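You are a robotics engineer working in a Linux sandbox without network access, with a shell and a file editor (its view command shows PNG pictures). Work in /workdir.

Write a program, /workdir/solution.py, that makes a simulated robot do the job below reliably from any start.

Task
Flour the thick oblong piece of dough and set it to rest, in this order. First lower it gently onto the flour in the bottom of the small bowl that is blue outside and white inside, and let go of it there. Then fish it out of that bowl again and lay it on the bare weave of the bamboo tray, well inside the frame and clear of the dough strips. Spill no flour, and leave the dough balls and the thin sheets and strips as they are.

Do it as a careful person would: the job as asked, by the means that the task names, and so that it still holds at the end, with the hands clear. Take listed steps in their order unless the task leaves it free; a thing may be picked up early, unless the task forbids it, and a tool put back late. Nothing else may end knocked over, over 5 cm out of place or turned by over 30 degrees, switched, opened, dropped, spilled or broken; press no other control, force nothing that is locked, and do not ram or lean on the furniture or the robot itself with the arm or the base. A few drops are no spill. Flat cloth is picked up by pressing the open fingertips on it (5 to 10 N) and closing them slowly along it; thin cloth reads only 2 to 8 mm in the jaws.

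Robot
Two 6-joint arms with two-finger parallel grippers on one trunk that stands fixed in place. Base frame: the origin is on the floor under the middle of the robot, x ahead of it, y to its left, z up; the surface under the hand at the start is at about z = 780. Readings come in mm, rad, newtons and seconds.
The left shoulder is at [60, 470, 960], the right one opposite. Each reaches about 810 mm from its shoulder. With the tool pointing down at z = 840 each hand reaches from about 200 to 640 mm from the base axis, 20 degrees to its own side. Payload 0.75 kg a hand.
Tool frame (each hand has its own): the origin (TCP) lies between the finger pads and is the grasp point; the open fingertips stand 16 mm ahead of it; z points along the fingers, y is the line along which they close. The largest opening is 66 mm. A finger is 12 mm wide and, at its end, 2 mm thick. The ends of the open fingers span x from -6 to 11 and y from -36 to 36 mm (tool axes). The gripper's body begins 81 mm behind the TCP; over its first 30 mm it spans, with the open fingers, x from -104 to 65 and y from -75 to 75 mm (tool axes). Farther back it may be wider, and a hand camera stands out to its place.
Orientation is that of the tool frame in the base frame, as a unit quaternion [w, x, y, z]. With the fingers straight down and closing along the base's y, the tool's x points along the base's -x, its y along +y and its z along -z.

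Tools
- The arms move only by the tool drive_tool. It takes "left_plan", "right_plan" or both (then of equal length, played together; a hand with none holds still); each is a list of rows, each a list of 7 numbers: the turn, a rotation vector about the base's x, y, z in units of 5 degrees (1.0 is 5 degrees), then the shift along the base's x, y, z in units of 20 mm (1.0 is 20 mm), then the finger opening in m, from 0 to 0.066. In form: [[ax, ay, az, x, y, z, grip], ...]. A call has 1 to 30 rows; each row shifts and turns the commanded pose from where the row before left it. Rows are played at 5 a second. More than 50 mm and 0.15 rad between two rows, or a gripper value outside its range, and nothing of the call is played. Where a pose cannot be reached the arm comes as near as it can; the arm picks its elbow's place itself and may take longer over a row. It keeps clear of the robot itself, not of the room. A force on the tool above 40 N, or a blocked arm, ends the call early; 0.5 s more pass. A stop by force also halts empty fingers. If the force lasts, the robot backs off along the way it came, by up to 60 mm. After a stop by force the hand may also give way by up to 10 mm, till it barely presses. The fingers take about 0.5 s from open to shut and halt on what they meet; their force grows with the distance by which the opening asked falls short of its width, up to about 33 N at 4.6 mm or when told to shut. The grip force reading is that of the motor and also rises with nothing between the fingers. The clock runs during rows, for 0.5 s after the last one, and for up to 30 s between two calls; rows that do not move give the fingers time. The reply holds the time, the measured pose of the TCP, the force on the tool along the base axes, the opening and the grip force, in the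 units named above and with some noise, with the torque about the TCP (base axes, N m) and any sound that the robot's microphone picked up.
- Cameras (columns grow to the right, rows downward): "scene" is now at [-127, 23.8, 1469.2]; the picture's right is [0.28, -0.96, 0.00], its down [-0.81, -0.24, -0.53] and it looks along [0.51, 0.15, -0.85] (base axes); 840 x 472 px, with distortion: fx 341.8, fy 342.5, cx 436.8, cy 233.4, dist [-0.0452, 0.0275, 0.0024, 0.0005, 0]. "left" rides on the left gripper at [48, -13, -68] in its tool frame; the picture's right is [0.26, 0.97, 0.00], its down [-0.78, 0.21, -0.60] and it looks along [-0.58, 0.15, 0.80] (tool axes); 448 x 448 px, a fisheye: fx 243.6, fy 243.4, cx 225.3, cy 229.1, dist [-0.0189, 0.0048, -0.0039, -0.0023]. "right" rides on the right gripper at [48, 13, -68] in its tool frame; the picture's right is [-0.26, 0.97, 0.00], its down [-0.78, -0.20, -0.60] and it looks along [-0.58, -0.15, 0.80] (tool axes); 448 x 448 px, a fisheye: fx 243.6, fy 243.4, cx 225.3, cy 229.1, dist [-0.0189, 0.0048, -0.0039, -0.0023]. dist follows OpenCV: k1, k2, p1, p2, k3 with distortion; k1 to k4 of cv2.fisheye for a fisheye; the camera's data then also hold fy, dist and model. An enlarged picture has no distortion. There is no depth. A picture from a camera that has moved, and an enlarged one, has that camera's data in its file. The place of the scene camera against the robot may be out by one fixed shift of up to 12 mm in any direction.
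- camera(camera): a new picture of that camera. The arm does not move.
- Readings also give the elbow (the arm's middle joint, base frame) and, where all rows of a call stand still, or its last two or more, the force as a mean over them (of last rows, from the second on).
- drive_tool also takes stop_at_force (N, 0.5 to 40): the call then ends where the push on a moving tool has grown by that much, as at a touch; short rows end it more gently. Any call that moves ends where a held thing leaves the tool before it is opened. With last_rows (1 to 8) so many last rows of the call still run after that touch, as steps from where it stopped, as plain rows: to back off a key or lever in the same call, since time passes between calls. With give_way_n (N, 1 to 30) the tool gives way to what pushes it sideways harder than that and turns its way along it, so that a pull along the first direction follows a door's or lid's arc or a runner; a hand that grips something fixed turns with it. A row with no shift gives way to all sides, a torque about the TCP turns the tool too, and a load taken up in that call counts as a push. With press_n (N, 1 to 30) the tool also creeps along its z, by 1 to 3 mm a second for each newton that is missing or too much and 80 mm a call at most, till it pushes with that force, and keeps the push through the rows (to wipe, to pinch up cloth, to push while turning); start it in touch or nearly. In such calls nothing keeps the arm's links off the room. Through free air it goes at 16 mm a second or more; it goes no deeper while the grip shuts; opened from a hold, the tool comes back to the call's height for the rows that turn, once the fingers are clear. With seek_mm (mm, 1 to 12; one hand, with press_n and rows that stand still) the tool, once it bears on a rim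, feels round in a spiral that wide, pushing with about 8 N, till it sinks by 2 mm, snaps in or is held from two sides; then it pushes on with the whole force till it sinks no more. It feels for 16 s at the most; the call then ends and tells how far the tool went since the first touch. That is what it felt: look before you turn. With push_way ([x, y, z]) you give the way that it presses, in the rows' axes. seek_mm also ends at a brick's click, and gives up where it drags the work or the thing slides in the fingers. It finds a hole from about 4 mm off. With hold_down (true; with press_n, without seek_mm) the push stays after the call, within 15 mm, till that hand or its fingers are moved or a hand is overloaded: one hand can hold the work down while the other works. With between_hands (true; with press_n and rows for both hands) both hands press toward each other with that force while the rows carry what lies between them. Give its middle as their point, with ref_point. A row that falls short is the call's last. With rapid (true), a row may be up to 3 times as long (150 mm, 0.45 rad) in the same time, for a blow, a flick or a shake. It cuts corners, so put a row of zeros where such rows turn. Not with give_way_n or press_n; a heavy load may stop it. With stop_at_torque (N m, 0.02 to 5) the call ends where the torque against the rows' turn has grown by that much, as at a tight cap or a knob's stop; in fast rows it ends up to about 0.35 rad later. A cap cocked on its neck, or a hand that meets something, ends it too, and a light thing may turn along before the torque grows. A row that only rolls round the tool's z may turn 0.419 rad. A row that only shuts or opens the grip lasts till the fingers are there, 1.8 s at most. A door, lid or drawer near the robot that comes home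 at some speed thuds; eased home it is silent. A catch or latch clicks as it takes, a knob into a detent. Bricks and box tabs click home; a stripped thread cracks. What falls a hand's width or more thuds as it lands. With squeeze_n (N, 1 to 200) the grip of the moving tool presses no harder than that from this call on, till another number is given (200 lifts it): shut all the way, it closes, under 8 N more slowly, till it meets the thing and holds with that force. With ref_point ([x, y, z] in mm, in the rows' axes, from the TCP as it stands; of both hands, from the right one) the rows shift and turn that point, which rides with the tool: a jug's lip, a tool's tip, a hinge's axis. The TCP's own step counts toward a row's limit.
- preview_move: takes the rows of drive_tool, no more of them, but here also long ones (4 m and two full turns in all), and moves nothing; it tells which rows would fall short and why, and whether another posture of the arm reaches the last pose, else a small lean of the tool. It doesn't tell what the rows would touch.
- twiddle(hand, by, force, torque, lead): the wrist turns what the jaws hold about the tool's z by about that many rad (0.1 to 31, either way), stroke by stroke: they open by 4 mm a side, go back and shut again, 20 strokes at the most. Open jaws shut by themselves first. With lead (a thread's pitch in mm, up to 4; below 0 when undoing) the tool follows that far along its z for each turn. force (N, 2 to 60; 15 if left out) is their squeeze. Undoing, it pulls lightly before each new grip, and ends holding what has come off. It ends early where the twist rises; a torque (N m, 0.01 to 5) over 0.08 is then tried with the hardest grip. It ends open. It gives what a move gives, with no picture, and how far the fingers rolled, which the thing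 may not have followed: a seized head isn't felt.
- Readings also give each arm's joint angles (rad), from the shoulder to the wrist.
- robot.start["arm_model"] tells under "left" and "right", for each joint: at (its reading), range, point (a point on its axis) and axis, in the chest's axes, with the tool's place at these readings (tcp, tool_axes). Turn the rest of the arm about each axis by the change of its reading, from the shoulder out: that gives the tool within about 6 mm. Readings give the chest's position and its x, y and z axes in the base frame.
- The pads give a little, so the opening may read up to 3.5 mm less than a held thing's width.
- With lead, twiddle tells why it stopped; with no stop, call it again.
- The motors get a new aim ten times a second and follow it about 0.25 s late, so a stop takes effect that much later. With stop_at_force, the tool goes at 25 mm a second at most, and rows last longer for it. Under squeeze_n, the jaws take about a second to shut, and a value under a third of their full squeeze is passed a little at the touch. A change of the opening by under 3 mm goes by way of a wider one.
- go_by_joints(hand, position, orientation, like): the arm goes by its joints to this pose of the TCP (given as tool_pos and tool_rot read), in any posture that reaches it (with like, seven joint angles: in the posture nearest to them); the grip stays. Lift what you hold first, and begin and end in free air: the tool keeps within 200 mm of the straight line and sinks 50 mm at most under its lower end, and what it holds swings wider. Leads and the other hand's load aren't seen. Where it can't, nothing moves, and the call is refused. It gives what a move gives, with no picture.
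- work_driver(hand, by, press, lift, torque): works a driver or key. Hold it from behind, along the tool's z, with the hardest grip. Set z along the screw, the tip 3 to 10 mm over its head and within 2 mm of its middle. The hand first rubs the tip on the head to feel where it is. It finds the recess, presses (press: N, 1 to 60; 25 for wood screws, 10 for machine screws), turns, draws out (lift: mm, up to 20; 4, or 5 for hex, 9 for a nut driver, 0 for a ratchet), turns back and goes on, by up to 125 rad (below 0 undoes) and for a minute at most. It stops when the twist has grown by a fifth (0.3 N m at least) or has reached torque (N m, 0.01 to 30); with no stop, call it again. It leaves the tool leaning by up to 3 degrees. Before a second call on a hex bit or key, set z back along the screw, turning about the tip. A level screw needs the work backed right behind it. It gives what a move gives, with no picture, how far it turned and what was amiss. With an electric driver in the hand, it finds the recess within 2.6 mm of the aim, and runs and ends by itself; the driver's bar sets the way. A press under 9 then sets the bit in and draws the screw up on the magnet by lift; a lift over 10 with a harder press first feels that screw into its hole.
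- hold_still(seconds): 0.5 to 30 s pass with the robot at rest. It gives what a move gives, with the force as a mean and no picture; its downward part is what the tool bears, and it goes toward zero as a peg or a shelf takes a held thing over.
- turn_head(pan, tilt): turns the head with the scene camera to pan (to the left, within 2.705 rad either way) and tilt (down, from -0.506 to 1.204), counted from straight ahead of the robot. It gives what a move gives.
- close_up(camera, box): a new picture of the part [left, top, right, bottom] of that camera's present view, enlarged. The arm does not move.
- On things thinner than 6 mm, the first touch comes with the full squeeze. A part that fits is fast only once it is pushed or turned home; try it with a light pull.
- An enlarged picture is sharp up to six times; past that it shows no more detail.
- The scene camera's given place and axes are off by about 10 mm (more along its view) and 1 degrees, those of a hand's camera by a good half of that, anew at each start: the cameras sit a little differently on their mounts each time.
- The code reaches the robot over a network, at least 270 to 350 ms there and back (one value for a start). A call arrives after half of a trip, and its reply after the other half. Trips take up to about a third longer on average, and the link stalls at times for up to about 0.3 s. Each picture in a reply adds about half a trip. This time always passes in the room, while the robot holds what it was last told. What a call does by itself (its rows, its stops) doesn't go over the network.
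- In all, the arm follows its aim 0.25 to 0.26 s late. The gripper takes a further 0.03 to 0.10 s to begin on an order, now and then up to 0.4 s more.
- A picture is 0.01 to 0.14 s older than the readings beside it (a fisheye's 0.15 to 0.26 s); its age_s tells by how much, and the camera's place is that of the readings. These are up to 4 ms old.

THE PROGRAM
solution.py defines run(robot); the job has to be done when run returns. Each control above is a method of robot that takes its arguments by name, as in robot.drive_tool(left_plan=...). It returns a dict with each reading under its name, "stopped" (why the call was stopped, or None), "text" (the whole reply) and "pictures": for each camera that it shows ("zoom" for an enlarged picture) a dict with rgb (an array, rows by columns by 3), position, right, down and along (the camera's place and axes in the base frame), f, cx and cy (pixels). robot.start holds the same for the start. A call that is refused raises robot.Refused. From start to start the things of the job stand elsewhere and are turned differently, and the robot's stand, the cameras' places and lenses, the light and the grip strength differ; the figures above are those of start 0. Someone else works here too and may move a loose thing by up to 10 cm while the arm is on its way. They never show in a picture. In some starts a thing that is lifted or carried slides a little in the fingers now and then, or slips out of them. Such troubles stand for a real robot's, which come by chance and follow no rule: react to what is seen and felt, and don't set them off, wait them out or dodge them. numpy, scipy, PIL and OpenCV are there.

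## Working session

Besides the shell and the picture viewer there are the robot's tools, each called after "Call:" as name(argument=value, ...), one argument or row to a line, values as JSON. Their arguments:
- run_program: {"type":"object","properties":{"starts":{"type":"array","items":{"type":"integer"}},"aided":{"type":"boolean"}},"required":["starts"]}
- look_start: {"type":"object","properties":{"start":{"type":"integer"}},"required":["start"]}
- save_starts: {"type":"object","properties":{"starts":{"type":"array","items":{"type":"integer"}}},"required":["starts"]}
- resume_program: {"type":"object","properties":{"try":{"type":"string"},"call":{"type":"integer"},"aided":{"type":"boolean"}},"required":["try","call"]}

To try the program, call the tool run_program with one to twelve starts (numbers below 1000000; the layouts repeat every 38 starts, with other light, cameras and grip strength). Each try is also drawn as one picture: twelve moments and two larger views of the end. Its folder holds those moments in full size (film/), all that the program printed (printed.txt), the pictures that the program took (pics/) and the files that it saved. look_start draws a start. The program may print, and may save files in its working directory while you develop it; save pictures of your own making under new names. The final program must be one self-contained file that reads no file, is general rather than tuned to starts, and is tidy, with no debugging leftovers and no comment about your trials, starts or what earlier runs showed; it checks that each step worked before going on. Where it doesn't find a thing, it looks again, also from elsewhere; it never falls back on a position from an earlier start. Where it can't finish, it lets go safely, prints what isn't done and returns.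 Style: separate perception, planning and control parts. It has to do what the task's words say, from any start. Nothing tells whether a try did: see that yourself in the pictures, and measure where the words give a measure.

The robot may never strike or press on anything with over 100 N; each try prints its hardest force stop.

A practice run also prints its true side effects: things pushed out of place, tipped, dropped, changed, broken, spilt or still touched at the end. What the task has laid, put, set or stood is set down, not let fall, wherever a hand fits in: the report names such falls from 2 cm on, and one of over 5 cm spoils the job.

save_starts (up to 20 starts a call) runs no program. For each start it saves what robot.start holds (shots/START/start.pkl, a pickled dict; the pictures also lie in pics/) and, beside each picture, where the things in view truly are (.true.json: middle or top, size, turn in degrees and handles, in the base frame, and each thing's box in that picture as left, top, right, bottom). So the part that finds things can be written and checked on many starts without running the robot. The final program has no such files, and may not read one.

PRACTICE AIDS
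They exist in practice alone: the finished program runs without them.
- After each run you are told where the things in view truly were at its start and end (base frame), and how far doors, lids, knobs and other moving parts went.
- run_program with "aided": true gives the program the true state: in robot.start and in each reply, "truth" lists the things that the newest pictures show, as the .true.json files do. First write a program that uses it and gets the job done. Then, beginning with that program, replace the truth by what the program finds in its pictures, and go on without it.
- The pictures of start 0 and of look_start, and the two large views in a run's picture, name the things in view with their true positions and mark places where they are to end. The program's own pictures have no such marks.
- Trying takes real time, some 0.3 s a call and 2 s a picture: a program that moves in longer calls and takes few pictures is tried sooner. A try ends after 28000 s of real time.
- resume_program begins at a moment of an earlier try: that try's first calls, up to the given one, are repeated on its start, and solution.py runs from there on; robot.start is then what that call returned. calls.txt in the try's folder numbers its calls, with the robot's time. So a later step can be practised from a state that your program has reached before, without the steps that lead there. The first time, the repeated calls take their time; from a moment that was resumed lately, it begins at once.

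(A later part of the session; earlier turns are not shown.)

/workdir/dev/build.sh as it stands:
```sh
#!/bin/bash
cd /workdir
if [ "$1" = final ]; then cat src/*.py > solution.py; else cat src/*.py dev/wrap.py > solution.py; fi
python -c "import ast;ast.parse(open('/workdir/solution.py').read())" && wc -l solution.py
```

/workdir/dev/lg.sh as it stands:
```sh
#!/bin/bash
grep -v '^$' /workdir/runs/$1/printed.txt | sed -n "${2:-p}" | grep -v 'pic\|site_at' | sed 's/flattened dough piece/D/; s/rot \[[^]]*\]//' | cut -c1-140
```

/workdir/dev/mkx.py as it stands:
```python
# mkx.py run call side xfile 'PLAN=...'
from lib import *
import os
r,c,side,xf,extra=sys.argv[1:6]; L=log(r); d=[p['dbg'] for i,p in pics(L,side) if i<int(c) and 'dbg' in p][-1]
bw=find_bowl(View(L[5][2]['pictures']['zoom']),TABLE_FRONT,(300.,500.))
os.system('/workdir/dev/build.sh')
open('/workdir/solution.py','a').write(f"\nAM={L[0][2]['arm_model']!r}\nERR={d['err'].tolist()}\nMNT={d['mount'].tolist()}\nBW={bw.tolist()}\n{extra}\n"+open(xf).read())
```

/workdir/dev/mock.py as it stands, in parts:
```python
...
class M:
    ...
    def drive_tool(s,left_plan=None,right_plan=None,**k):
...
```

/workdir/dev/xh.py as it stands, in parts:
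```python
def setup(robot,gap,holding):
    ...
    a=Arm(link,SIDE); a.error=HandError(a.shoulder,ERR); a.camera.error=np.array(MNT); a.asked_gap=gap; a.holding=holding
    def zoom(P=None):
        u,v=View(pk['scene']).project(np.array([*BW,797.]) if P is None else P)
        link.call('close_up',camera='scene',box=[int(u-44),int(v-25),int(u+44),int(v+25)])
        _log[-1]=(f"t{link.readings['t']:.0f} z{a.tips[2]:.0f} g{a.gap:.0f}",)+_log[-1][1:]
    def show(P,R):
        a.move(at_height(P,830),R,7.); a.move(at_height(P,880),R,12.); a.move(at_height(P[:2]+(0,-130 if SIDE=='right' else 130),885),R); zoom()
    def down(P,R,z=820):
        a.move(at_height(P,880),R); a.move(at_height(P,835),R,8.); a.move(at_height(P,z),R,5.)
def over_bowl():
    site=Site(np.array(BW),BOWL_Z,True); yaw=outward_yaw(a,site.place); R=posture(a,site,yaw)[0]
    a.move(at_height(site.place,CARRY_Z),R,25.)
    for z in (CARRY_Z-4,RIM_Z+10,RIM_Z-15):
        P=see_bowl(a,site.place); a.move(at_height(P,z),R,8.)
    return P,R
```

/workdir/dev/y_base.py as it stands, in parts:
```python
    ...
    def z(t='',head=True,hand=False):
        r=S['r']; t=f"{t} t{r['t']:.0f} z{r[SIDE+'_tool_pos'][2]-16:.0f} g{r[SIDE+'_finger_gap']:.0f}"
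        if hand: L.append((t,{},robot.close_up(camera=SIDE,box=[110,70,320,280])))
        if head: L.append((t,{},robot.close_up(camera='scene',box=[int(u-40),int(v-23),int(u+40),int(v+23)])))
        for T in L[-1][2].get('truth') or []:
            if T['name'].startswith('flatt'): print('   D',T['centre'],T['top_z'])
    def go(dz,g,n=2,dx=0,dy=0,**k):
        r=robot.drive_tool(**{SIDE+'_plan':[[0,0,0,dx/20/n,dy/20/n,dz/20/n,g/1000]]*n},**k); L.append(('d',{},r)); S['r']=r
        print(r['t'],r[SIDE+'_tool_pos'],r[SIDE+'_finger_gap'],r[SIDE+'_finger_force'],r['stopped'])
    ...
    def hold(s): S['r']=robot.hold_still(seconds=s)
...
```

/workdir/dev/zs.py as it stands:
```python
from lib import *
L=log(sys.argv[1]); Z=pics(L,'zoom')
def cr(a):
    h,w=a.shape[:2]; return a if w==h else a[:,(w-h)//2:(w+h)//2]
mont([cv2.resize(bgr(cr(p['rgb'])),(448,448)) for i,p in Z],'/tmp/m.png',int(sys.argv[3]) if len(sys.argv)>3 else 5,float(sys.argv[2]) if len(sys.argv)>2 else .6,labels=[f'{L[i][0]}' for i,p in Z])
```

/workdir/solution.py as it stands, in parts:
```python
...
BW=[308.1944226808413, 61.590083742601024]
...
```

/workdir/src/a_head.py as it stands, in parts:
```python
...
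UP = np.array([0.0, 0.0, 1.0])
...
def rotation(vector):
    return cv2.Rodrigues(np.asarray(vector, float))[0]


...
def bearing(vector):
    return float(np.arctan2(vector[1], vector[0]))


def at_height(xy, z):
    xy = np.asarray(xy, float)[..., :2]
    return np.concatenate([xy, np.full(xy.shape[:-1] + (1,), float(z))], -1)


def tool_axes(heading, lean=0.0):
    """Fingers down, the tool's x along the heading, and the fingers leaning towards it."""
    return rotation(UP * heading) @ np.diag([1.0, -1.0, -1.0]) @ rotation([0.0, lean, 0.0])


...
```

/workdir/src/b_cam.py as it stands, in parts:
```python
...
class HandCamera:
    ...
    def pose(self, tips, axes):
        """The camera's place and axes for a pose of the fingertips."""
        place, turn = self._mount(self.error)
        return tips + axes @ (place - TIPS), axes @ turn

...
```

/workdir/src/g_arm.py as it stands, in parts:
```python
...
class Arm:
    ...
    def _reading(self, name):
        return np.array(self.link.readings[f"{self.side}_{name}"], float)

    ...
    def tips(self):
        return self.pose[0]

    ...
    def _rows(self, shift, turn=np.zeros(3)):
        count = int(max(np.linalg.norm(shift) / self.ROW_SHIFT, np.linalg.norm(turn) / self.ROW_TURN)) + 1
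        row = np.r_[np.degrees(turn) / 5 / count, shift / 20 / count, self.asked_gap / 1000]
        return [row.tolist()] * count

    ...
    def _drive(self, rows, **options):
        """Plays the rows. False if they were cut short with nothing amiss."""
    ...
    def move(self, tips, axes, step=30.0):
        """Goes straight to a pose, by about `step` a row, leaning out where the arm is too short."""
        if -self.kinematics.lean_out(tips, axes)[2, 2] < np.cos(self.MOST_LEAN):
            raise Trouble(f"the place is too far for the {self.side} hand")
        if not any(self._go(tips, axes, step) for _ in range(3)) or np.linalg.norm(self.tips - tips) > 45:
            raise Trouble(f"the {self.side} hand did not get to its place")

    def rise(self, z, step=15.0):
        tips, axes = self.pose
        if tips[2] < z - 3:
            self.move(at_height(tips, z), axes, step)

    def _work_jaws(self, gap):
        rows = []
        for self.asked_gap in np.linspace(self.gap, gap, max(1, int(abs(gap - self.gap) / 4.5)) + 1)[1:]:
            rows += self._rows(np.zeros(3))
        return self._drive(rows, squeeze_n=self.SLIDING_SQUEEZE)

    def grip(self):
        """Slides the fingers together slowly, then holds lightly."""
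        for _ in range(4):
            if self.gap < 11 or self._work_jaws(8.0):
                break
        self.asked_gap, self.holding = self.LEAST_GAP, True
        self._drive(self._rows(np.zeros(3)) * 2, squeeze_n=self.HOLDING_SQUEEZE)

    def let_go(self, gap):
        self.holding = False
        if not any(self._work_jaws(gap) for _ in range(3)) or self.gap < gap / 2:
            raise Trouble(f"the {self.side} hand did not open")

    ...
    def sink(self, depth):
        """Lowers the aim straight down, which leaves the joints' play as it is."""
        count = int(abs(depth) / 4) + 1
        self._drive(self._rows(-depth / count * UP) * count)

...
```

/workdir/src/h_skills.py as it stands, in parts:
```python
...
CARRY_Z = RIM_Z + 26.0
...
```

Call:
resume_program(
  try="030_start7",
  call=32,
  aided=true,
)

```text
start 7: the program ran to its end; ended at 111 s after 48 calls; force stops 0; side effects: none; picture: runs/045_start7/film.png
truly, at the start (base frame, mm): flattened dough piece middle [427.0, -165.0, 784.0]; cereal bowl middle [304.0, 57.0, 814.0], turned -105.0 degrees; bamboo tray middle [730.0, 473.0, 796.0], turned -90.0 degrees; floury dough bowl middle [608.0, 108.0, 827.0], turned -90.0 degrees; dough lump middle [616.0, 124.0, 827.0]; purple spatula middle [522.0, -246.0, 784.0], turned -151.0 degrees
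truly, at the end (base frame, mm): flattened dough piece middle [303.0, 54.0, 798.0]; cereal bowl middle [304.0, 57.0, 814.0], turned -105.0 degrees; bamboo tray middle [730.0, 473.0, 796.0], turned -90.0 degrees; purple spatula middle [522.0, -246.0, 784.0], turned -151.0 degrees; floury dough bowl middle [608.0, 108.0, 827.0], turned -90.0 degrees; dough lump middle [616.0, 124.0, 827.0]; dough sheet middle [676.0, -235.0, 782.0]; pasta machine crank middle [503.0, -445.0, 871.0], turned to -0.0 degrees (shut 0.0, open 360.0)
truly, parts that move: pasta machine crank turns from 0 (shut) to 360 (open) degrees: -0 at the start, -0 to -0 on the way, -0 at the end; right wide noodle roller turns from 0 (shut) to 360 (open) degrees: 0 at the start, 0 to 0 on the way, 0 at the end; right fine noodle roller turns from 0 (shut) to 360 (open) degrees: 0 at the start, 0 to 0 on the way, 0 at the end; plain roller turns from 0 (shut) to 360 (open) degrees: -0 at the start, -0 to -0 on the way, -0 at the end; thickness dial turns from 0 (shut) to 270 (open) degrees: 45 at the start, 45 to 45 on the way, 45 at the end
```

```bash
cd /workdir/dev; python zs.py 045_start7 .5 6; bash lg.sh 045_start7 | grep -v see_bowl | cut -c1-100
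```

```text
      TRUE D [427.0, -165.0, 784.0] 789.0
      TRUE cereal bowl [304.0, 57.0, 814.0] 
      TRUE bamboo tray [730.0, 473.0, 796.0] 
      TRUE D [424.0, -166.0, 787.0] 797.0
      TRUE D [418.0, -168.0, 809.0] 822.0
[4] t57 r [ 417.6 -156.2  807.6] err [ -5.9  -1.9 -14.4]  hd -90 lean 2 F [ -1.  -1. -10.] gap 28.2 
      TRUE D [419.0, -166.0, 873.0] 888.0
[6] t59 r [ 418.4 -155.2  873.4] err [ 0.8  1.  -0.6]  hd -90 lean 2 F [-1. -1. -9.] gap 28.2 0.8
      TRUE D [307.0, 49.0, 868.0] 884.0
[7] t62 r [307.3  60.  869. ] err [-0.9 -1.6 -5. ]  hd -115 lean 2 F [-11. -24.  -1.] gap 28.2 0.7
      TRUE D [304.0, 59.0, 869.0] 886.0
[9] t64 r [304.   70.4 870.4] err [1.7 2.6 0.4]  hd -115 lean 4 F [ -5. -13.   1.] gap 28.2 0.3
      TRUE D [301.0, 53.0, 853.0] 869.0
[11] t66 r [301.3  64.2 853.7] err [-0.3 -2.7 -4.3]  hd -115 lean 1 F [-13. -27.  -3.] gap 28.2 0.2
      TRUE D [303.0, 58.0, 838.0] 854.0
[13] t68 r [303.2  68.9 838.5] err [1.4 2.4 5.5]  hd -115 lean 2 F [1. 1. 3.] gap 28.2 0.5
      TRUE D [303.0, 55.0, 815.0] 831.0
[14] t70 r [302.9  66.1 815.5] err [ 1.1 -0.4  3.5]  hd -115 lean 1 F [4. 5. 6.] gap 28.2 0.3
      TRUE D [302.0, 54.0, 814.0] 830.0
      TRUE D [303.0, 55.0, 813.0] 828.0
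[16] t72 sink [2.5] [302.5  66.1 812.7] F [2. 5. 5.] gap 28.2 0.1
      TRUE D [302.0, 54.0, 810.0] 824.0
[18] t74 sink [2.5] [302.2  65.4 809.6] F [-3. -7.  4.] gap 28.2 0.5
      TRUE D [303.0, 56.0, 809.0] 822.0
[20] t75 sink [2.5] [303.   66.6 808.2] F [2. 5. 6.] gap 28.2 0.5
      TRUE D [303.0, 56.0, 806.0] 819.0
[22] t77 sink [2.5] [302.8  66.7 805.9] F [3. 5. 5.] gap 28.2 0.1
      TRUE D [302.0, 55.0, 805.0] 816.0
[24] t79 sink [2.5] [302.7  66.4 803.2] F [3. 6. 6.] gap 28.2 0.3
      TRUE D [302.0, 55.0, 803.0] 814.0
[26] t80 sink [2.5] [302.1  66.  800.4] F [3. 6. 5.] gap 28.2 1.1
[28] t82 sink [2.5] [302.3  66.  798.7] F [2. 3. 5.] gap 28.2 0.1
      TRUE D [302.0, 55.0, 801.0] 811.0
      TRUE D [302.0, 55.0, 798.0] 805.0
[30] t85 let_go [42] [301.8  65.5 797.7] F [-2. -4. -1.] gap 42.2 0.0
[32] t87 r [301.6  67.9 828.2] err [-0.2  1.4 -1.8]  hd -115 lean 1 F [14. 29. -3.] gap 42.2 0.0
[33] t89 r [300.5  63.1 874.1] err [-1.2 -3.4 -5.9]  hd -115 lean 2 F [14. 31.  1.] gap 42.2 0.1
[34] t91 r [305.3 -61.3 893.3] err [3.5 2.2 8.3]  hd -115 lean 1 F [10. 18. -1.] gap 42.2 0.0
[36] t94 r [299.9  66.8 877.4] err [-1.9  0.3 -2.6]  hd -115 lean 3 F [-12. -27.  -4.] gap 42.2 0.0
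[37] t96 r [303.1  63.6 832.2] err [ 1.4 -2.9 -2.8]  hd -116 lean 1 F [ -6. -14.   1.] gap 42.2 0.0
[38] t98 r [303.3  62.2 808.8] err [ 1.6 -4.3 -3.2]  hd -115 lean 1 F [-11. -27.   4.] gap 42.2 0.0
[40] t100 sink [8.8] [303.5  65.2 803.9] F [1. 1. 4.] gap 42.2 0.2
[41] t101 sink [-1.9] [303.8  64.8 802.8] F [3. 6. 4.] gap 42.2 0.2
      TRUE D [304.0, 54.0, 798.0] 807.0
[45] t107 r [301.2  67.1 829.8] err [-0.5  0.6 -0.2]  hd -116 lean 1 F [ 6. 12. -6.] gap 20.5 0.1
[46] t109 r [303.2  66.8 880.5] err [1.5 0.3 0.5]  hd -115 lean 4 F [ 2.  4. -8.] gap 20.5 0.1
[47] t111 r [305.9 -57.2 897.9] err [ 4.2  6.3 12.9]  hd -116 lean 2 F [10. 18. -0.] gap 20.5 0.0
```

View /tmp/m.png

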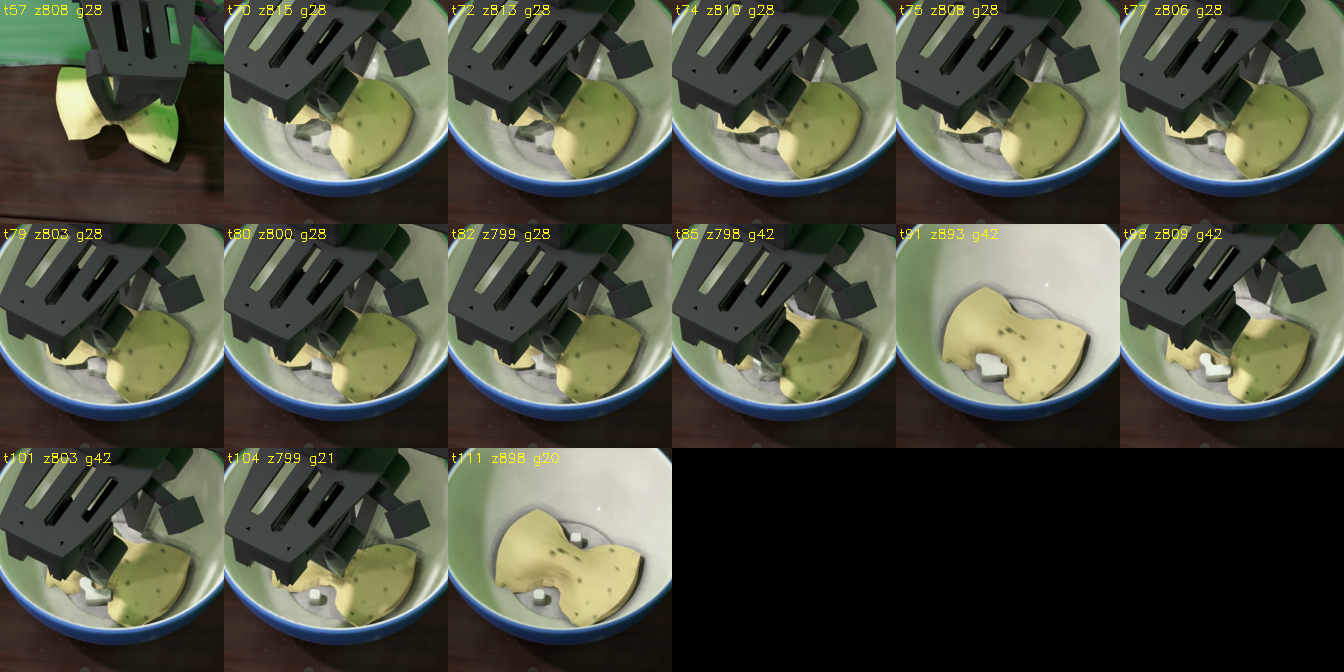

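```bash
cd /workdir/dev; cat >> xh.py <<'EOF'
def sink_to(z,st=3.):
    for _ in range(12):
        if a.tips[2]<z+1: break
        a.sink(min(st,a.tips[2]-z))
EOF
cat xh.py > x12.py; cat >> x12.py <<'EOF'
def _run(robot):
    setup(robot,65,False)
    a._work_jaws(G1); R=a.pose[1]
    a.move(at_height(a.tips,822),R,7.); a.rise(CARRY_Z,12.); zoom()
    P,R=over_bowl(); a.move(at_height(P,808),R,5.); sink_to(ZR); zoom()
    a.let_go(G1+12); zoom(); show(P,R); down(P,R,806); sink_to(ZG); zoom(); a._work_jaws(G2); zoom(); show(P,R); zoom(a.tips)
EOF
python mkx.py 030_start7 32 right x12.py 'SIDE="right";G1=28;G2=16;ZR=799;ZG=794'
```

```text
1304 solution.py
```

Call:
resume_program(
  try="030_start7",
  call=32,
  aided=true,
)

```text
start 7: the program ran to its end; ended at 107 s after 41 calls; force stops 0; side effects: none; picture: runs/046_start7/film.png
truly, at the start (base frame, mm): flattened dough piece middle [427.0, -165.0, 784.0]; cereal bowl middle [304.0, 57.0, 814.0], turned -105.0 degrees; bamboo tray middle [730.0, 473.0, 796.0], turned -90.0 degrees; floury dough bowl middle [608.0, 108.0, 827.0], turned -90.0 degrees; dough lump middle [616.0, 124.0, 827.0]; purple spatula middle [522.0, -246.0, 784.0], turned -151.0 degrees
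truly, at the end (base frame, mm): flattened dough piece middle [417.0, -168.0, 787.0]; cereal bowl middle [304.0, 57.0, 814.0], turned -104.0 degrees; bamboo tray middle [730.0, 473.0, 796.0], turned -90.0 degrees; purple spatula middle [522.0, -246.0, 784.0], turned -151.0 degrees; floury dough bowl middle [608.0, 108.0, 827.0], turned -90.0 degrees; dough lump middle [616.0, 124.0, 827.0]; dough sheet middle [676.0, -235.0, 782.0]; pasta machine crank middle [503.0, -445.0, 871.0], turned to -0.0 degrees (shut 0.0, open 360.0)
truly, parts that move: pasta machine crank turns from 0 (shut) to 360 (open) degrees: -0 at the start, -0 to -0 on the way, -0 at the end; plain roller turns from 0 (shut) to 360 (open) degrees: -0 at the start, -0 to -0 on the way, -0 at the end; thickness dial turns from 0 (shut) to 270 (open) degrees: 45 at the start, 45 to 45 on the way, 45 at the end; right wide noodle roller turns from 0 (shut) to 360 (open) degrees: 0 at the start, 0 to 0 on the way, 0 at the end
```

```bash
cd /workdir/dev; python zs.py 046_start7 .6 4; bash lg.sh 046_start7 | grep -v see_bowl | cut -c1-100 | tail -22
```

```text
[11] t67 r [300.4  66.7 855.2] err [-1.3  0.2 -2.8]  hd -115 lean 2 F [ 1. -1.  5.] gap 28.2 0.0
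[13] t69 r [301.3  66.4 829.7] err [-0.3  0.  -3.3]  hd -115 lean 1 F [-1. -1.  4.] gap 28.2 0.0
[14] t71 r [302.9  69.4 816. ] err [1.3 3.  8. ]  hd -115 lean 1 F [-1. -2.  5.] gap 28.2 0.0
[15] t72 sink [3.] [303.   69.5 813. ] F [-0. -2.  5.] gap 28.2 0.1
[16] t73 sink [3.] [303.1  69.8 809.8] F [2. 7. 6.] gap 28.2 0.1
[17] t74 sink [3.] [303.3  69.9 806.7] F [1. 2. 4.] gap 28.2 0.1
[18] t75 sink [3.] [303.4  69.4 803.5] F [2. 6. 6.] gap 28.2 0.1
[19] t76 sink [3.] [303.5  69.6 800.7] F [2. 6. 6.] gap 28.2 0.1
[20] t77 sink [1.7] [303.1  69.3 799.5] F [2. 6. 5.] gap 28.2 0.1
[22] t80 let_go [40] [302.6  68.9 799.4] F [ -6. -12.  -1.] gap 40.5 0.0
[24] t82 r [303.   65.5 824.3] err [ 1.4 -0.9 -5.7]  hd -115 lean 0 F [10. 23. -5.] gap 40.5 0.0
[25] t84 r [301.4  70.  883.3] err [-0.3  3.7  3.3]  hd -115 lean 4 F [ 0. -1. -8.] gap 40.5 0.0
[26] t86 r [304.  -57.9 897.3] err [ 2.3  5.8 12.3]  hd -115 lean 2 F [10. 17. -1.] gap 40.5 0.1
[28] t89 r [299.3  65.6 875.5] err [-2.4 -0.8 -4.5]  hd -115 lean 4 F [-12. -26.  -3.] gap 40.5 0.1
[29] t91 r [303.1  69.8 838. ] err [1.5 3.4 3. ]  hd -115 lean 3 F [2. 6. 5.] gap 40.5 0.1
[30] t93 r [299.3  63.9 800.5] err [-2.3 -2.5 -5.5]  hd -114 lean 0 F [3. 6. 4.] gap 40.5 0.1
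[31] t94 sink [3.] [298.9  63.3 797.3] F [-1. -0.  5.] gap 40.5 0.0
[32] t96 sink [3.] [299.4  64.6 796. ] F [2. 3. 6.] gap 40.5 0.1
[33] t97 sink [2.] [299.2  64.4 793.6] F [5. 6. 5.] gap 40.5 0.1
[37] t102 r [301.7  63.5 826.4] err [ 0.1 -2.8 -3.6]  hd -115 lean 0 F [15. 33. -4.] gap 16.3 0.1
[38] t104 r [303.1  70.8 882.1] err [1.5 4.4 2.1]  hd -115 lean 4 F [ 1. -0. -9.] gap 16.3 0.0
[39] t106 r [304.7 -57.1 897.6] err [ 3.1  6.6 12.6]  hd -115 lean 2 F [10. 18. -0.] gap 16.3 0.0
```

View /tmp/m.png

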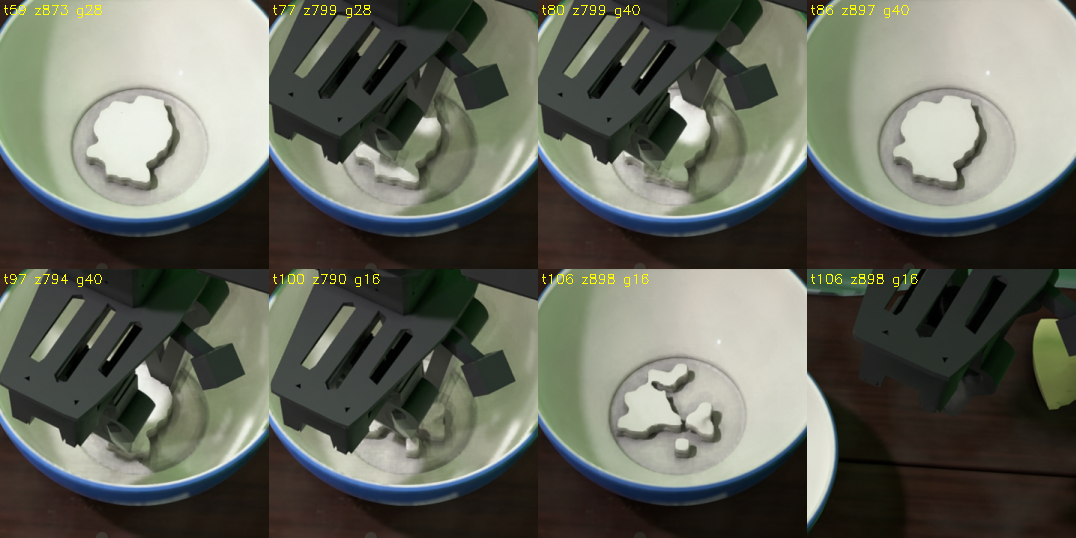

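```bash
cd /workdir/dev; sed -n '60,70p' ../runs/045_start7/calls.txt; cat xh.py > x13.py; cat >> x13.py <<'EOF'
def _run(robot):
    setup(robot,42,False); P=np.array([301.8,65.5]); R=tool_axes(np.radians(-115))
    a.asked_gap=66; a.move(at_height(P,880),R); zoom(); a.asked_gap=40; a.sink(1); zoom()
    down(P,R,806); sink_to(796); zoom(); a.grip(); zoom(); show(P,R); zoom(a.tips)
EOF
python mkx.py 030_start7 32 right x13.py 'SIDE="right"'
```

```text
60 82.0 s drive_tool
61 82.3 s close_up
62 84.6 s drive_tool
63 85.0 s close_up
64 87.0 s drive_tool
65 89.1 s drive_tool
66 91.1 s drive_tool
67 91.5 s close_up
68 93.6 s drive_tool
69 95.9 s drive_tool
70 97.8 s drive_tool
1304 solution.py
```

Call:
resume_program(
  try="045_start7",
  call=66,
  aided=true,
)

```text
start 7: the program ran to its end; ended at 122 s after 23 calls; force stops 0; side effects: dough piece is still touched; picture: runs/047_start7/film.png
truly, at the start (base frame, mm): flattened dough piece middle [427.0, -165.0, 784.0]; cereal bowl middle [304.0, 57.0, 814.0], turned -105.0 degrees; bamboo tray middle [730.0, 473.0, 796.0], turned -90.0 degrees; floury dough bowl middle [608.0, 108.0, 827.0], turned -90.0 degrees; dough lump middle [616.0, 124.0, 827.0]; purple spatula middle [522.0, -246.0, 784.0], turned -151.0 degrees
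truly, at the end (base frame, mm): flattened dough piece middle [302.0, -73.0, 900.0]; cereal bowl middle [304.0, 57.0, 814.0], turned -104.0 degrees; bamboo tray middle [730.0, 473.0, 796.0], turned -90.0 degrees; purple spatula middle [522.0, -246.0, 784.0], turned -151.0 degrees; floury dough bowl middle [608.0, 108.0, 827.0], turned -90.0 degrees; dough lump middle [616.0, 124.0, 827.0]; dough sheet middle [676.0, -235.0, 782.0]; pasta machine crank middle [503.0, -445.0, 871.0], turned to -0.0 degrees (shut 0.0, open 360.0)
truly, parts that move: pasta machine crank turns from 0 (shut) to 360 (open) degrees: -0 at the start, -0 to -0 on the way, -0 at the end; plain roller turns from 0 (shut) to 360 (open) degrees: -0 at the start, -0 to -0 on the way, -0 at the end; thickness dial turns from 0 (shut) to 270 (open) degrees: 45 at the start, 45 to 45 on the way, 45 at the end; right wide noodle roller turns from 0 (shut) to 360 (open) degrees: 0 at the start, 0 to 0 on the way, 0 at the end
```

```bash
cd /workdir/dev; python zs.py 047_start7 .6 3; bash lg.sh 047_start7 | grep -v see_bowl | cut -c1-100 | tail -22
```

```text
      TRUE D [302.0, 55.0, 797.0] 805.0
      TRUE cereal bowl [304.0, 57.0, 814.0] 
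      TRUE bamboo tray [730.0, 473.0, 796.0] 
[3] t94 r [301.   63.9 885. ] err [-0.8 -1.6  5. ]  hd -115 lean 4 F [-11. -26.  -2.] gap 66.0 0.0
[5] t97 sink [1] [301.9  66.3 884.3] F [4. 8. 5.] gap 39.5 0.0
[7] t98 r [304.   64.4 880.8] err [ 2.2 -1.1  0.8]  hd -115 lean 4 F [-13. -29.  -3.] gap 39.5 0.1
[8] t100 r [303.   63.3 832.6] err [ 1.2 -2.2 -2.4]  hd -115 lean 1 F [3. 4. 5.] gap 39.5 0.0
[9] t102 r [302.7  65.1 806.9] err [ 0.9 -0.4  0.9]  hd -115 lean 0 F [-2. -5.  4.] gap 39.5 0.1
[10] t104 sink [3.] [303.1  66.2 805.2] F [2. 3. 6.] gap 39.5 0.1
[11] t105 sink [3.] [303.2  66.2 802.2] F [2. 5. 7.] gap 39.5 0.1
[12] t106 sink [3.] [302.9  66.3 800. ] F [2. 6. 6.] gap 39.5 0.1
[13] t107 sink [3.] [303.   66.3 796.9] F [3. 5. 6.] gap 39.5 0.1
   STOP stopped in row 7 (right hand): the held thing left the tool; the commanded pose is now the
      TRUE D [303.0, 54.0, 799.0] 812.0
      TRUE D [301.0, 55.0, 799.0] 814.0
[17] t114 grip [] [299.3  66.  790.5] F [ 8. 19.  2.] gap 4.8 4.6
      TRUE D [303.0, 54.0, 831.0] 849.0
[19] t117 r [301.5  66.  823.6] err [-0.3  0.5 -6.4]  hd -115 lean 0 F [-1. -0. -9.] gap 4.8 4.7
      TRUE D [303.0, 57.0, 890.0] 910.0
[20] t119 r [301.8  69.6 884. ] err [0.  4.1 4. ]  hd -115 lean 4 F [15. 34.  1.] gap 4.7 4.4
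      TRUE D [303.0, -72.0, 900.0] 920.0
[21] t121 r [302.7 -60.  894.8] err [0.9 4.5 9.8]  hd -115 lean 1 F [10. 18. -1.] gap 4.7 4.3
```

View /tmp/m.png

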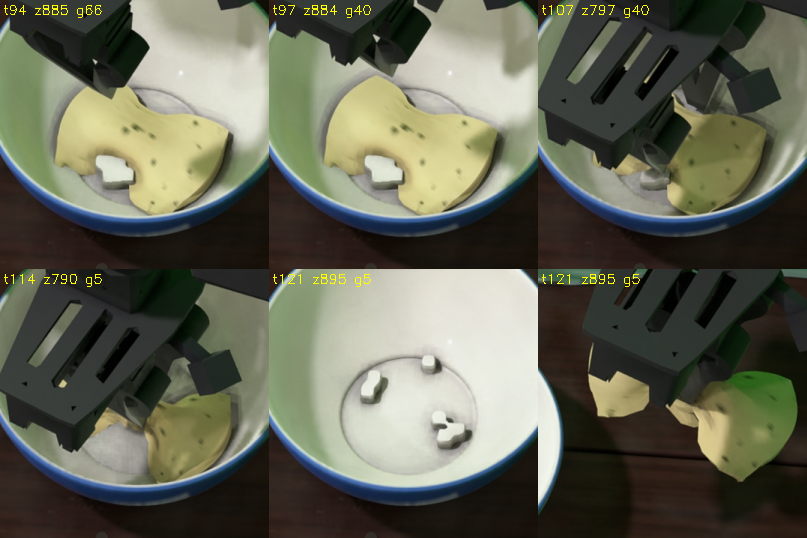

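```bash
cd /workdir; cat dev/y_base.py /tmp/calls.txt > solution.py; cat >> solution.py <<'EOF'
SIDE='left'; BW=(303,143)
def main(go,z,hold,S):
    jaw=S['jaw']
    z(); go(0,26); z(); go(0,40); z()
    S['r']=S['robot'].drive_tool(**CALLS[4]); z(); go(0,66); z(); go(0,40); z()
    go(0,66); hold(15); z(); go(0,40); z()
    go(150,66,10); go(0,66,8,dy=300); go(0,66,8,dy=-300); go(-165,66,10); z(); go(0,40); z()
EOF
```

```text
(no output)
```

Call:
resume_program(
  try="030_start3",
  call=82,
  aided=true,
)

```text
start 3: the program ran to its end; ended at 188 s after 24 calls; force stops 0; side effects: something was spilt; picture: runs/048_start3/film.png
truly, at the start (base frame, mm): flattened dough piece middle [427.0, -215.0, 784.0]; cereal bowl middle [303.0, 143.0, 814.0], turned -30.0 degrees; bamboo tray middle [680.0, 440.0, 796.0], turned -95.0 degrees; floury dough bowl middle [608.0, 58.0, 827.0], turned -90.0 degrees; dough lump middle [616.0, 74.0, 827.0]; purple spatula middle [522.0, -296.0, 784.0], turned -151.0 degrees
truly, at the end (base frame, mm): flattened dough piece middle [305.0, 142.0, 803.0]; cereal bowl middle [303.0, 143.0, 814.0], turned -30.0 degrees; bamboo tray middle [680.0, 440.0, 796.0], turned -95.0 degrees; pasta machine crank middle [503.0, -495.0, 871.0], turned to -0.0 degrees (shut 0.0, open 360.0); floury dough bowl middle [608.0, 58.0, 827.0], turned -90.0 degrees; left wide noodle roller middle [563.0, -599.0, 887.0], turned to 0.0 degrees (shut 0.0, open 360.0); dough lump middle [616.0, 74.0, 827.0]; right wide noodle roller middle [562.0, -616.0, 887.0], turned to 0.0 degrees (shut 0.0, open 360.0); left fine noodle roller middle [561.0, -635.0, 887.0], turned to 0.0 degrees (shut 0.0, open 360.0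); plain roller middle [566.0, -548.0, 880.0], turned to -0.0 degrees (shut 0.0, open 360.0); right fine noodle roller middle [560.0, -652.0, 887.0], turned to 0.0 degrees (shut 0.0, open 360.0); thickness dial middle [668.0, -536.0, 880.0], turned to 45.0 degrees (shut 0.0, open 270.0)
truly, parts that move: pasta machine crank turns from 0 (shut) to 360 (open) degrees: -0 at the start, -0 to -0 on the way, -0 at the end; left wide noodle roller turns from 0 (shut) to 360 (open) degrees: 0 at the start, 0 to 0 on the way, 0 at the end; right wide noodle roller turns from 0 (shut) to 360 (open) degrees: 0 at the start, 0 to 0 on the way, 0 at the end; left fine noodle roller turns from 0 (shut) to 360 (open) degrees: 0 at the start, 0 to 0 on the way, 0 at the end; plain roller turns from 0 (shut) to 360 (open) degrees: -0 at the start, -0 to -0 on the way, -0 at the end; right fine noodle roller turns from 0 (shut) to 360 (open) degrees: 0 at the start, 0 to 0 on the way, 0 at the end; thickness dial turns from 0 (shut) to 270 (open) degrees: 45 at the start, 45 to 45 on the way, 45 at the end
```

```bash
cd /workdir/dev; python zs.py 048_start3 .5 5;  grep -v '^$' ../runs/048_start3/printed.txt | grep D | uniq -c
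```

```text
      5    D [305.0, 142.0, 804.0] 826.0
      1    D [305.0, 142.0, 803.0] 826.0
      4    D [305.0, 142.0, 803.0] 825.0
```

View /tmp/m.png

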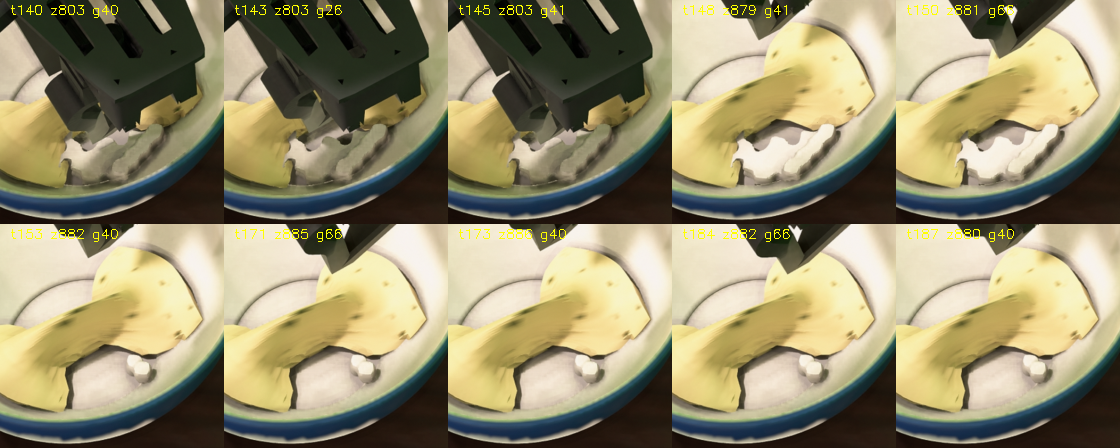

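```bash
cd /workdir; cat dev/y_base.py /tmp/calls.txt > solution.py; cat >> solution.py <<'EOF'
SIDE='left'; BW=(303,143)
def main(go,z,hold,S):
    jaw=S['jaw']
    hold(1); jaw(40,8,4.5); z(); go(0,4,squeeze_n=3); z()
    go(25,4,5,dx=4,dy=-5); z(); go(15,4,3); z(); go(60,4,6); go(0,4,6,dy=130); z()
EOF
```

```text
(no output)
```

Call:
resume_program(
  try="030_start3",
  call=82,
  aided=true,
)

```text
start 3: the program ran to its end; ended at 157 s after 13 calls; force stops 0; side effects: dough piece is still touched; something was spilt; picture: runs/049_start3/film.png
truly, at the start (base frame, mm): flattened dough piece middle [427.0, -215.0, 784.0]; cereal bowl middle [303.0, 143.0, 814.0], turned -30.0 degrees; bamboo tray middle [680.0, 440.0, 796.0], turned -95.0 degrees; floury dough bowl middle [608.0, 58.0, 827.0], turned -90.0 degrees; dough lump middle [616.0, 74.0, 827.0]; purple spatula middle [522.0, -296.0, 784.0], turned -151.0 degrees
truly, at the end (base frame, mm): flattened dough piece middle [310.0, 270.0, 893.0]; cereal bowl middle [303.0, 143.0, 814.0], turned -30.0 degrees; bamboo tray middle [680.0, 440.0, 796.0], turned -95.0 degrees; pasta machine crank middle [503.0, -495.0, 871.0], turned to -0.0 degrees (shut 0.0, open 360.0); left wide noodle roller middle [563.0, -599.0, 887.0], turned to 0.0 degrees (shut 0.0, open 360.0); right wide noodle roller middle [562.0, -616.0, 887.0], turned to 0.0 degrees (shut 0.0, open 360.0); left fine noodle roller middle [561.0, -635.0, 887.0], turned to 0.0 degrees (shut 0.0, open 360.0); plain roller middle [566.0, -548.0, 880.0], turned to -0.0 degrees (shut 0.0, open 360.0); right fine noodle roller middle [560.0, -652.0, 887.0], turned to 0.0 degrees (shut 0.0, open 360.0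); dough lump middle [616.0, 74.0, 827.0]; floury dough bowl middle [608.0, 58.0, 827.0], turned -90.0 degrees; thickness dial middle [668.0, -536.0, 880.0], turned to 45.0 degrees (shut 0.0, open 270.0)
truly, parts that move: pasta machine crank turns from 0 (shut) to 360 (open) degrees: -0 at the start, -0 to -0 on the way, -0 at the end; left wide noodle roller turns from 0 (shut) to 360 (open) degrees: 0 at the start, 0 to 0 on the way, 0 at the end; right wide noodle roller turns from 0 (shut) to 360 (open) degrees: 0 at the start, 0 to 0 on the way, 0 at the end; left fine noodle roller turns from 0 (shut) to 360 (open) degrees: 0 at the start, 0 to 0 on the way, 0 at the end; plain roller turns from 0 (shut) to 360 (open) degrees: -0 at the start, -0 to -0 on the way, -0 at the end; right fine noodle roller turns from 0 (shut) to 360 (open) degrees: 0 at the start, 0 to 0 on the way, 0 at the end; thickness dial turns from 0 (shut) to 270 (open) degrees: 45 at the start, 45 to 45 on the way, 45 at the end
```

```bash
cd /workdir/dev; python zs.py 049_start3 .5 5;  grep -v '^$' ../runs/049_start3/printed.txt | grep D | uniq -c
```

```text
      1    D [305.0, 142.0, 803.0] 826.0
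      1    D [306.0, 143.0, 804.0] 827.0
      1    D [305.0, 146.0, 808.0] 835.0
      1    D [306.0, 145.0, 823.0] 849.0
      1    D [310.0, 270.0, 893.0] 920.0
```

View /tmp/m.png

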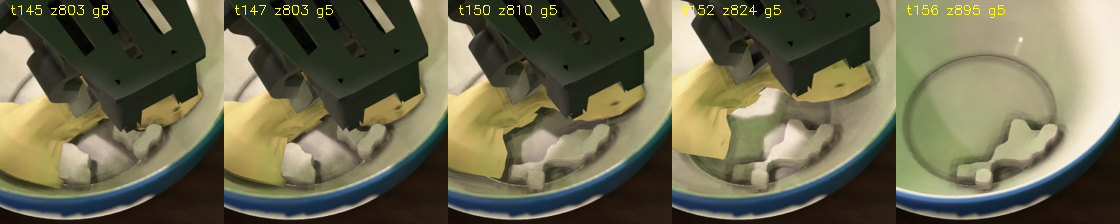

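```bash
cd /workdir/dev; for r in 022_start7 023_start7 024_start7 026_start3 027_start7 028_start3 029_start3 032_start7; do echo $r $(ls ../runs/$r/pics/*.png | xargs -n1 basename | sed 's/.png//' | tr '\n' ' '); done; cat x11.py; cat x10.py | tail -14
```

```text
022_start7 067_right 068_scene 074_zoom 087_right 100_zoom 113_right 125_zoom 140_zoom 153_right 166_zoom
023_start7 107_right 108_left 109_scene 115_right 116_zoom
024_start7 108_right 109_left 110_scene 113_zoom 120_zoom 121_zoom
026_start3 149_left 150_right 151_scene 152_zoom
027_start7 077_left 078_right 079_scene 080_zoom
028_start3 139_left 140_right 141_scene 142_zoom 143_zoom 144_zoom 145_left
029_start3 156_left 157_left 158_left 159_zoom 160_zoom 161_zoom 162_left 163_left
032_start7 105_right 106_left 107_scene 110_zoom 118_zoom 119_zoom

def _run(robot):
    link=Link(robot)
    pk={c:link.call('camera',camera=c)['pictures'][c] for c in('right','left','scene')}
    link.readings=dict(robot.start,pictures=pk,arm_model=AM)
    B=np.array(BW)
    a=Arm(link,'left'); a.error=HandError(a.shoulder,ERR); a.camera.error=np.array(MNT); a.asked_gap=2.5; a.holding=True
    b=Arm(link,'right')
    P,R=a.pose; u,v=View(pk['scene']).project(np.array([*BW,795.]))
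    def zoom(s=40): link.call('close_up',camera='scene',box=[int(u-s*1.77),int(v-s),int(u+s*1.77),int(v+s)])
    a.move(at_height(P,1000),R,20.)
    a.move(np.array([380,350,1000.]),tool_axes(np.pi),20.)
    zoom()
    b.asked_gap=40; R=tool_axes(-np.pi)
    b.move(at_height(B+(0,-75),900.),R,30.)
    b.move(at_height(B+(0,-75),828.),R,8.)
    b.asked_gap=0; b._drive(b._rows(np.zeros(3))*3,squeeze_n=200)
    b.move(at_height(B+(0,-75),880.),R,5.)
    b.move(at_height(B+(0,-230),890.),R,10.)
    zoom()
    zoom(110)
    B=np.array(BW)
    a=Arm(link,'left'); a.error=HandError(a.shoulder,ERR); a.camera.error=np.array(MNT); a.asked_gap=2.5; a.holding=True
    b=Arm(link,'right')
    P,R=a.pose; u,v=View(pk['scene']).project(np.array([*BW,795.]))
    def zoom(s=40): link.call('close_up',camera='scene',box=[int(u-s*1.77),int(v-s),int(u+s*1.77),int(v+s)])
    a.move(at_height(P,1000),R,20.)
    a.move(np.array([380,350,1000.]),tool_axes(np.pi),20.)
    zoom()
    b.asked_gap=20
    b.move(at_height(B,900.),tool_axes(-np.pi/2),30.)
    b.move(at_height(B,822.),tool_axes(-np.pi/2),10.)
    b.move(at_height(B+(0,-190),822.),tool_axes(-np.pi/2),6.)
    zoom()
    zoom(110)
```

```bash
cd /workdir/dev; cat >> xh.py <<'EOF'
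def soft_grip(g,sq,least,rise=0.):
    gs=np.linspace(a.gap,g,max(1,int(abs(g-a.gap)/4.5))+1)[1:]; rows=[]
    for a.asked_gap in gs: rows+=a._rows(UP*rise/len(gs))
    a._drive(rows,squeeze_n=25.)
    a.asked_gap=least; a._drive(a._rows(np.zeros(3))*2,squeeze_n=sq); print('soft grip',a.tips,a.gap,a._reading('finger_force'))
def side_view():
    T=np.array([330.,-120 if SIDE=='right' else 120,1080.]); d=T-np.array([-127,24,1469.]); d/=np.linalg.norm(d)
    R=tool_axes(bearing(d)-np.pi/2); piv=np.cross(d,UP); piv/=np.linalg.norm(piv)
    a.move(T,R,25.); R2=rotation(-piv*np.arcsin(-d[2]))@R; a.move(T,R2,25.); zoom(a.tips+R2@[0,0,-8]); a.move(T,R,25.)
EOF
cat xh.py > x12.py; cat >> x12.py <<'EOF'
def _run(robot):
    setup(robot,65,False)
    soft_grip(*G1); R=a.pose[1]
    a.move(at_height(a.tips,822),R,7.); a.rise(CARRY_Z,12.); side_view()
    P,R=over_bowl(); a.move(at_height(P,812),R,5.); zoom(); sink_to(ZR); zoom()
    a.let_go(38); zoom(); show(P,R); down(P,R,808); sink_to(ZG); zoom(); soft_grip(*G2); zoom(); show(P,R); side_view()
EOF
python mkx.py 030_start7 32 right x12.py 'SIDE="right";G1=(20,2.,13);G2=(16,2.,8,4);ZR=802;ZG=797'
```

```text
1304 solution.py
```

Call:
resume_program(
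  try="030_start7",
  call=32,
  aided=true,
)

```text
start 7: the program ran to its end; ended at 125 s after 49 calls; force stops 0; side effects: none; picture: runs/050_start7/film.png
truly, at the start (base frame, mm): flattened dough piece middle [427.0, -165.0, 784.0]; cereal bowl middle [304.0, 57.0, 814.0], turned -105.0 degrees; bamboo tray middle [730.0, 473.0, 796.0], turned -90.0 degrees; floury dough bowl middle [608.0, 108.0, 827.0], turned -90.0 degrees; dough lump middle [616.0, 124.0, 827.0]; purple spatula middle [522.0, -246.0, 784.0], turned -151.0 degrees
truly, at the end (base frame, mm): flattened dough piece middle [419.0, -165.0, 787.0]; cereal bowl middle [304.0, 57.0, 814.0], turned -105.0 degrees; bamboo tray middle [730.0, 473.0, 796.0], turned -90.0 degrees; purple spatula middle [522.0, -246.0, 784.0], turned -151.0 degrees; pasta machine crank middle [503.0, -445.0, 871.0], turned to -0.0 degrees (shut 0.0, open 360.0)
truly, parts that move: pasta machine crank turns from 0 (shut) to 360 (open) degrees: -0 at the start, -0 to -0 on the way, -0 at the end; plain roller turns from 0 (shut) to 360 (open) degrees: -0 at the start, -0 to -0 on the way, -0 at the end; thickness dial turns from 0 (shut) to 270 (open) degrees: 45 at the start, 45 to 45 on the way, 45 at the end; right wide noodle roller turns from 0 (shut) to 360 (open) degrees: 0 at the start, 0 to 0 on the way, 0 at the end
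```

```bash
cd /workdir/dev; cat > sl.sh <<'EOF'
#!/bin/bash
# short log
bash /workdir/dev/lg.sh $1 | grep -v 'see_bowl\|cereal\|bamboo' | sed 's/ err \[.*\] gap/ gap/; s/ F \[[^]]*\]//; s/\.0,/,/g; s/\.0\]/]/; s/ *TRUE D/ D/; s/  */ /g' | awk '/^ D/{d=$0;next}{print $0 d; d=""}' | cut -c1-100
EOF
python zs.py 050_start7 .6 5; bash sl.sh 050_start7
```

```text
soft grip [ 422. -154.4 781.7] 19.7 1.9 D [423, -166, 788] 801.0
[5] t59 r [ 418.2 -155.9 808.4] gap 15.8 1.1 D [419, -167, 812] 829.0
 STOP stopped in row 1 (right hand): the held thing left the tool; the commanded pose is now the
[8] t64 r [ 420. -155.6 868.8] gap 13.1 0.1 D [419, -165, 787] 803.0
[9] t67 r [ 332.8 -116.8 1088.1] gap 13.1 0.1
[10] t69 r [ 334.7 -121.8 1074.3] gap 13.1 0.0
[12] t72 r [ 328.2 -119.1 1081.2] gap 13.1 0.0
[13] t76 r [301.1 52.7 862.1] gap 13.1 0.0
[15] t78 r [303.7 70.8 882.4] gap 13.1 0.1
[17] t80 r [299.7 63.9 849.8] gap 13.1 0.1
[19] t82 r [301.1 63.1 830.4] gap 13.1 0.0
[20] t84 r [302.3 68. 813.2] gap 13.1 0.0
[22] t85 sink [3.] [302.6 68.8 812.1] gap 13.1 0.0
[23] t86 sink [3.] [302.4 67.9 807.9] gap 13.1 0.0
[24] t88 sink [3.] [302.6 68. 804.8] gap 13.1 0.0
[25] t88 sink [2.8] [302.7 67.7 802.7] gap 13.1 0.0
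[27] t92 let_go [38] [302.8 67.7 802.4] gap 38.4 0.1
[29] t94 r [300.3 63.3 822.7] gap 38.4 0.0
[30] t96 r [301.1 65.2 878.2] gap 38.4 0.1
[31] t98 r [300.1 -60.8 896.2] gap 38.4 0.0
[33] t100 r [301.4 65.8 874.2] gap 38.4 0.0
[34] t102 r [300.5 64.2 833.3] gap 38.4 0.0
[35] t104 r [299.1 59.6 801.7] gap 38.4 0.1
[36] t106 sink [3.] [299.1 59.6 800.1] gap 38.4 0.0
[37] t107 sink [3.] [299.3 59.9 797.3] gap 38.4 0.2
soft grip [299.1 59. 793. ] 7.1 0.1
[42] t113 r [301.4 65.8 834.3] gap 7.1 0.0
[43] t115 r [298.9 64. 871.8] gap 7.1 0.1
[44] t117 r [302.6 -59.6 895.6] gap 7.1 0.1
[46] t120 r [ 335.7 -117.8 1081.8] gap 7.1 0.1
[47] t122 r [ 331.3 -117.4 1072.4] gap 7.1 0.2
[49] t125 r [ 327.8 -119.5 1081. ] gap 7.1 0.1
```

View /tmp/m.png

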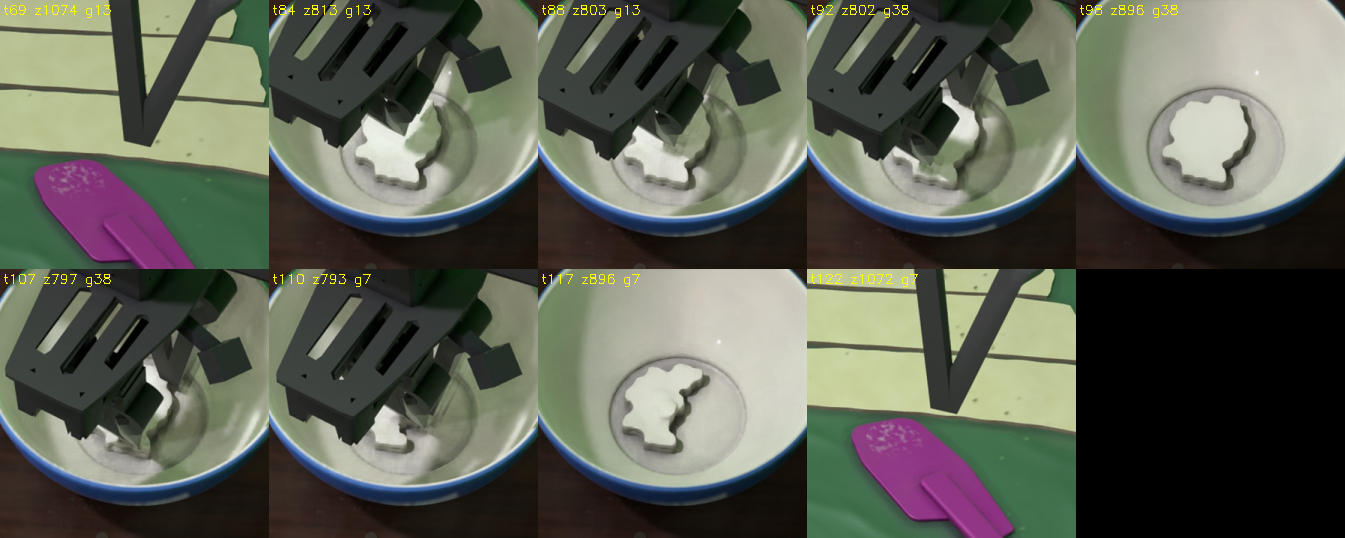

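```bash
cd /workdir/dev; sed -i 's/zoom(a.tips+R2@\[0,0,-8\])/zoom(a.tips+R2@[0,0,-8],1.7)/; s/def zoom(P=None):/def zoom(P=None,k=1):/; s/int(u-44),int(v-25),int(u+44),int(v+25)/int(u-44*k),int(v-25*k),int(u+44*k),int(v+25*k)/' xh.py
cat xh.py > x12.py; cat >> x12.py <<'EOF'
def _run(robot):
    setup(robot,65,False)
    soft_grip(*G1); a.holding=True; R=a.pose[1]
    a.move(at_height(a.tips,822),R,7.); a.rise(CARRY_Z,12.); side_view()
    P,R=over_bowl(); a.move(at_height(P,816),R,5.); zoom(); sink_to(ZR); zoom()
    a.let_go(30); zoom(); show(P,R); down(P,R,814); sink_to(ZG); zoom(); soft_grip(*G2); zoom(); show(P,R); side_view()
EOF
python mkx.py 030_start7 32 right x12.py 'SIDE="right";G1=(14,2.,2.5);G2=(10,2.,2.5,4);ZR=806;ZG=804'
```

```text
1304 solution.py
```

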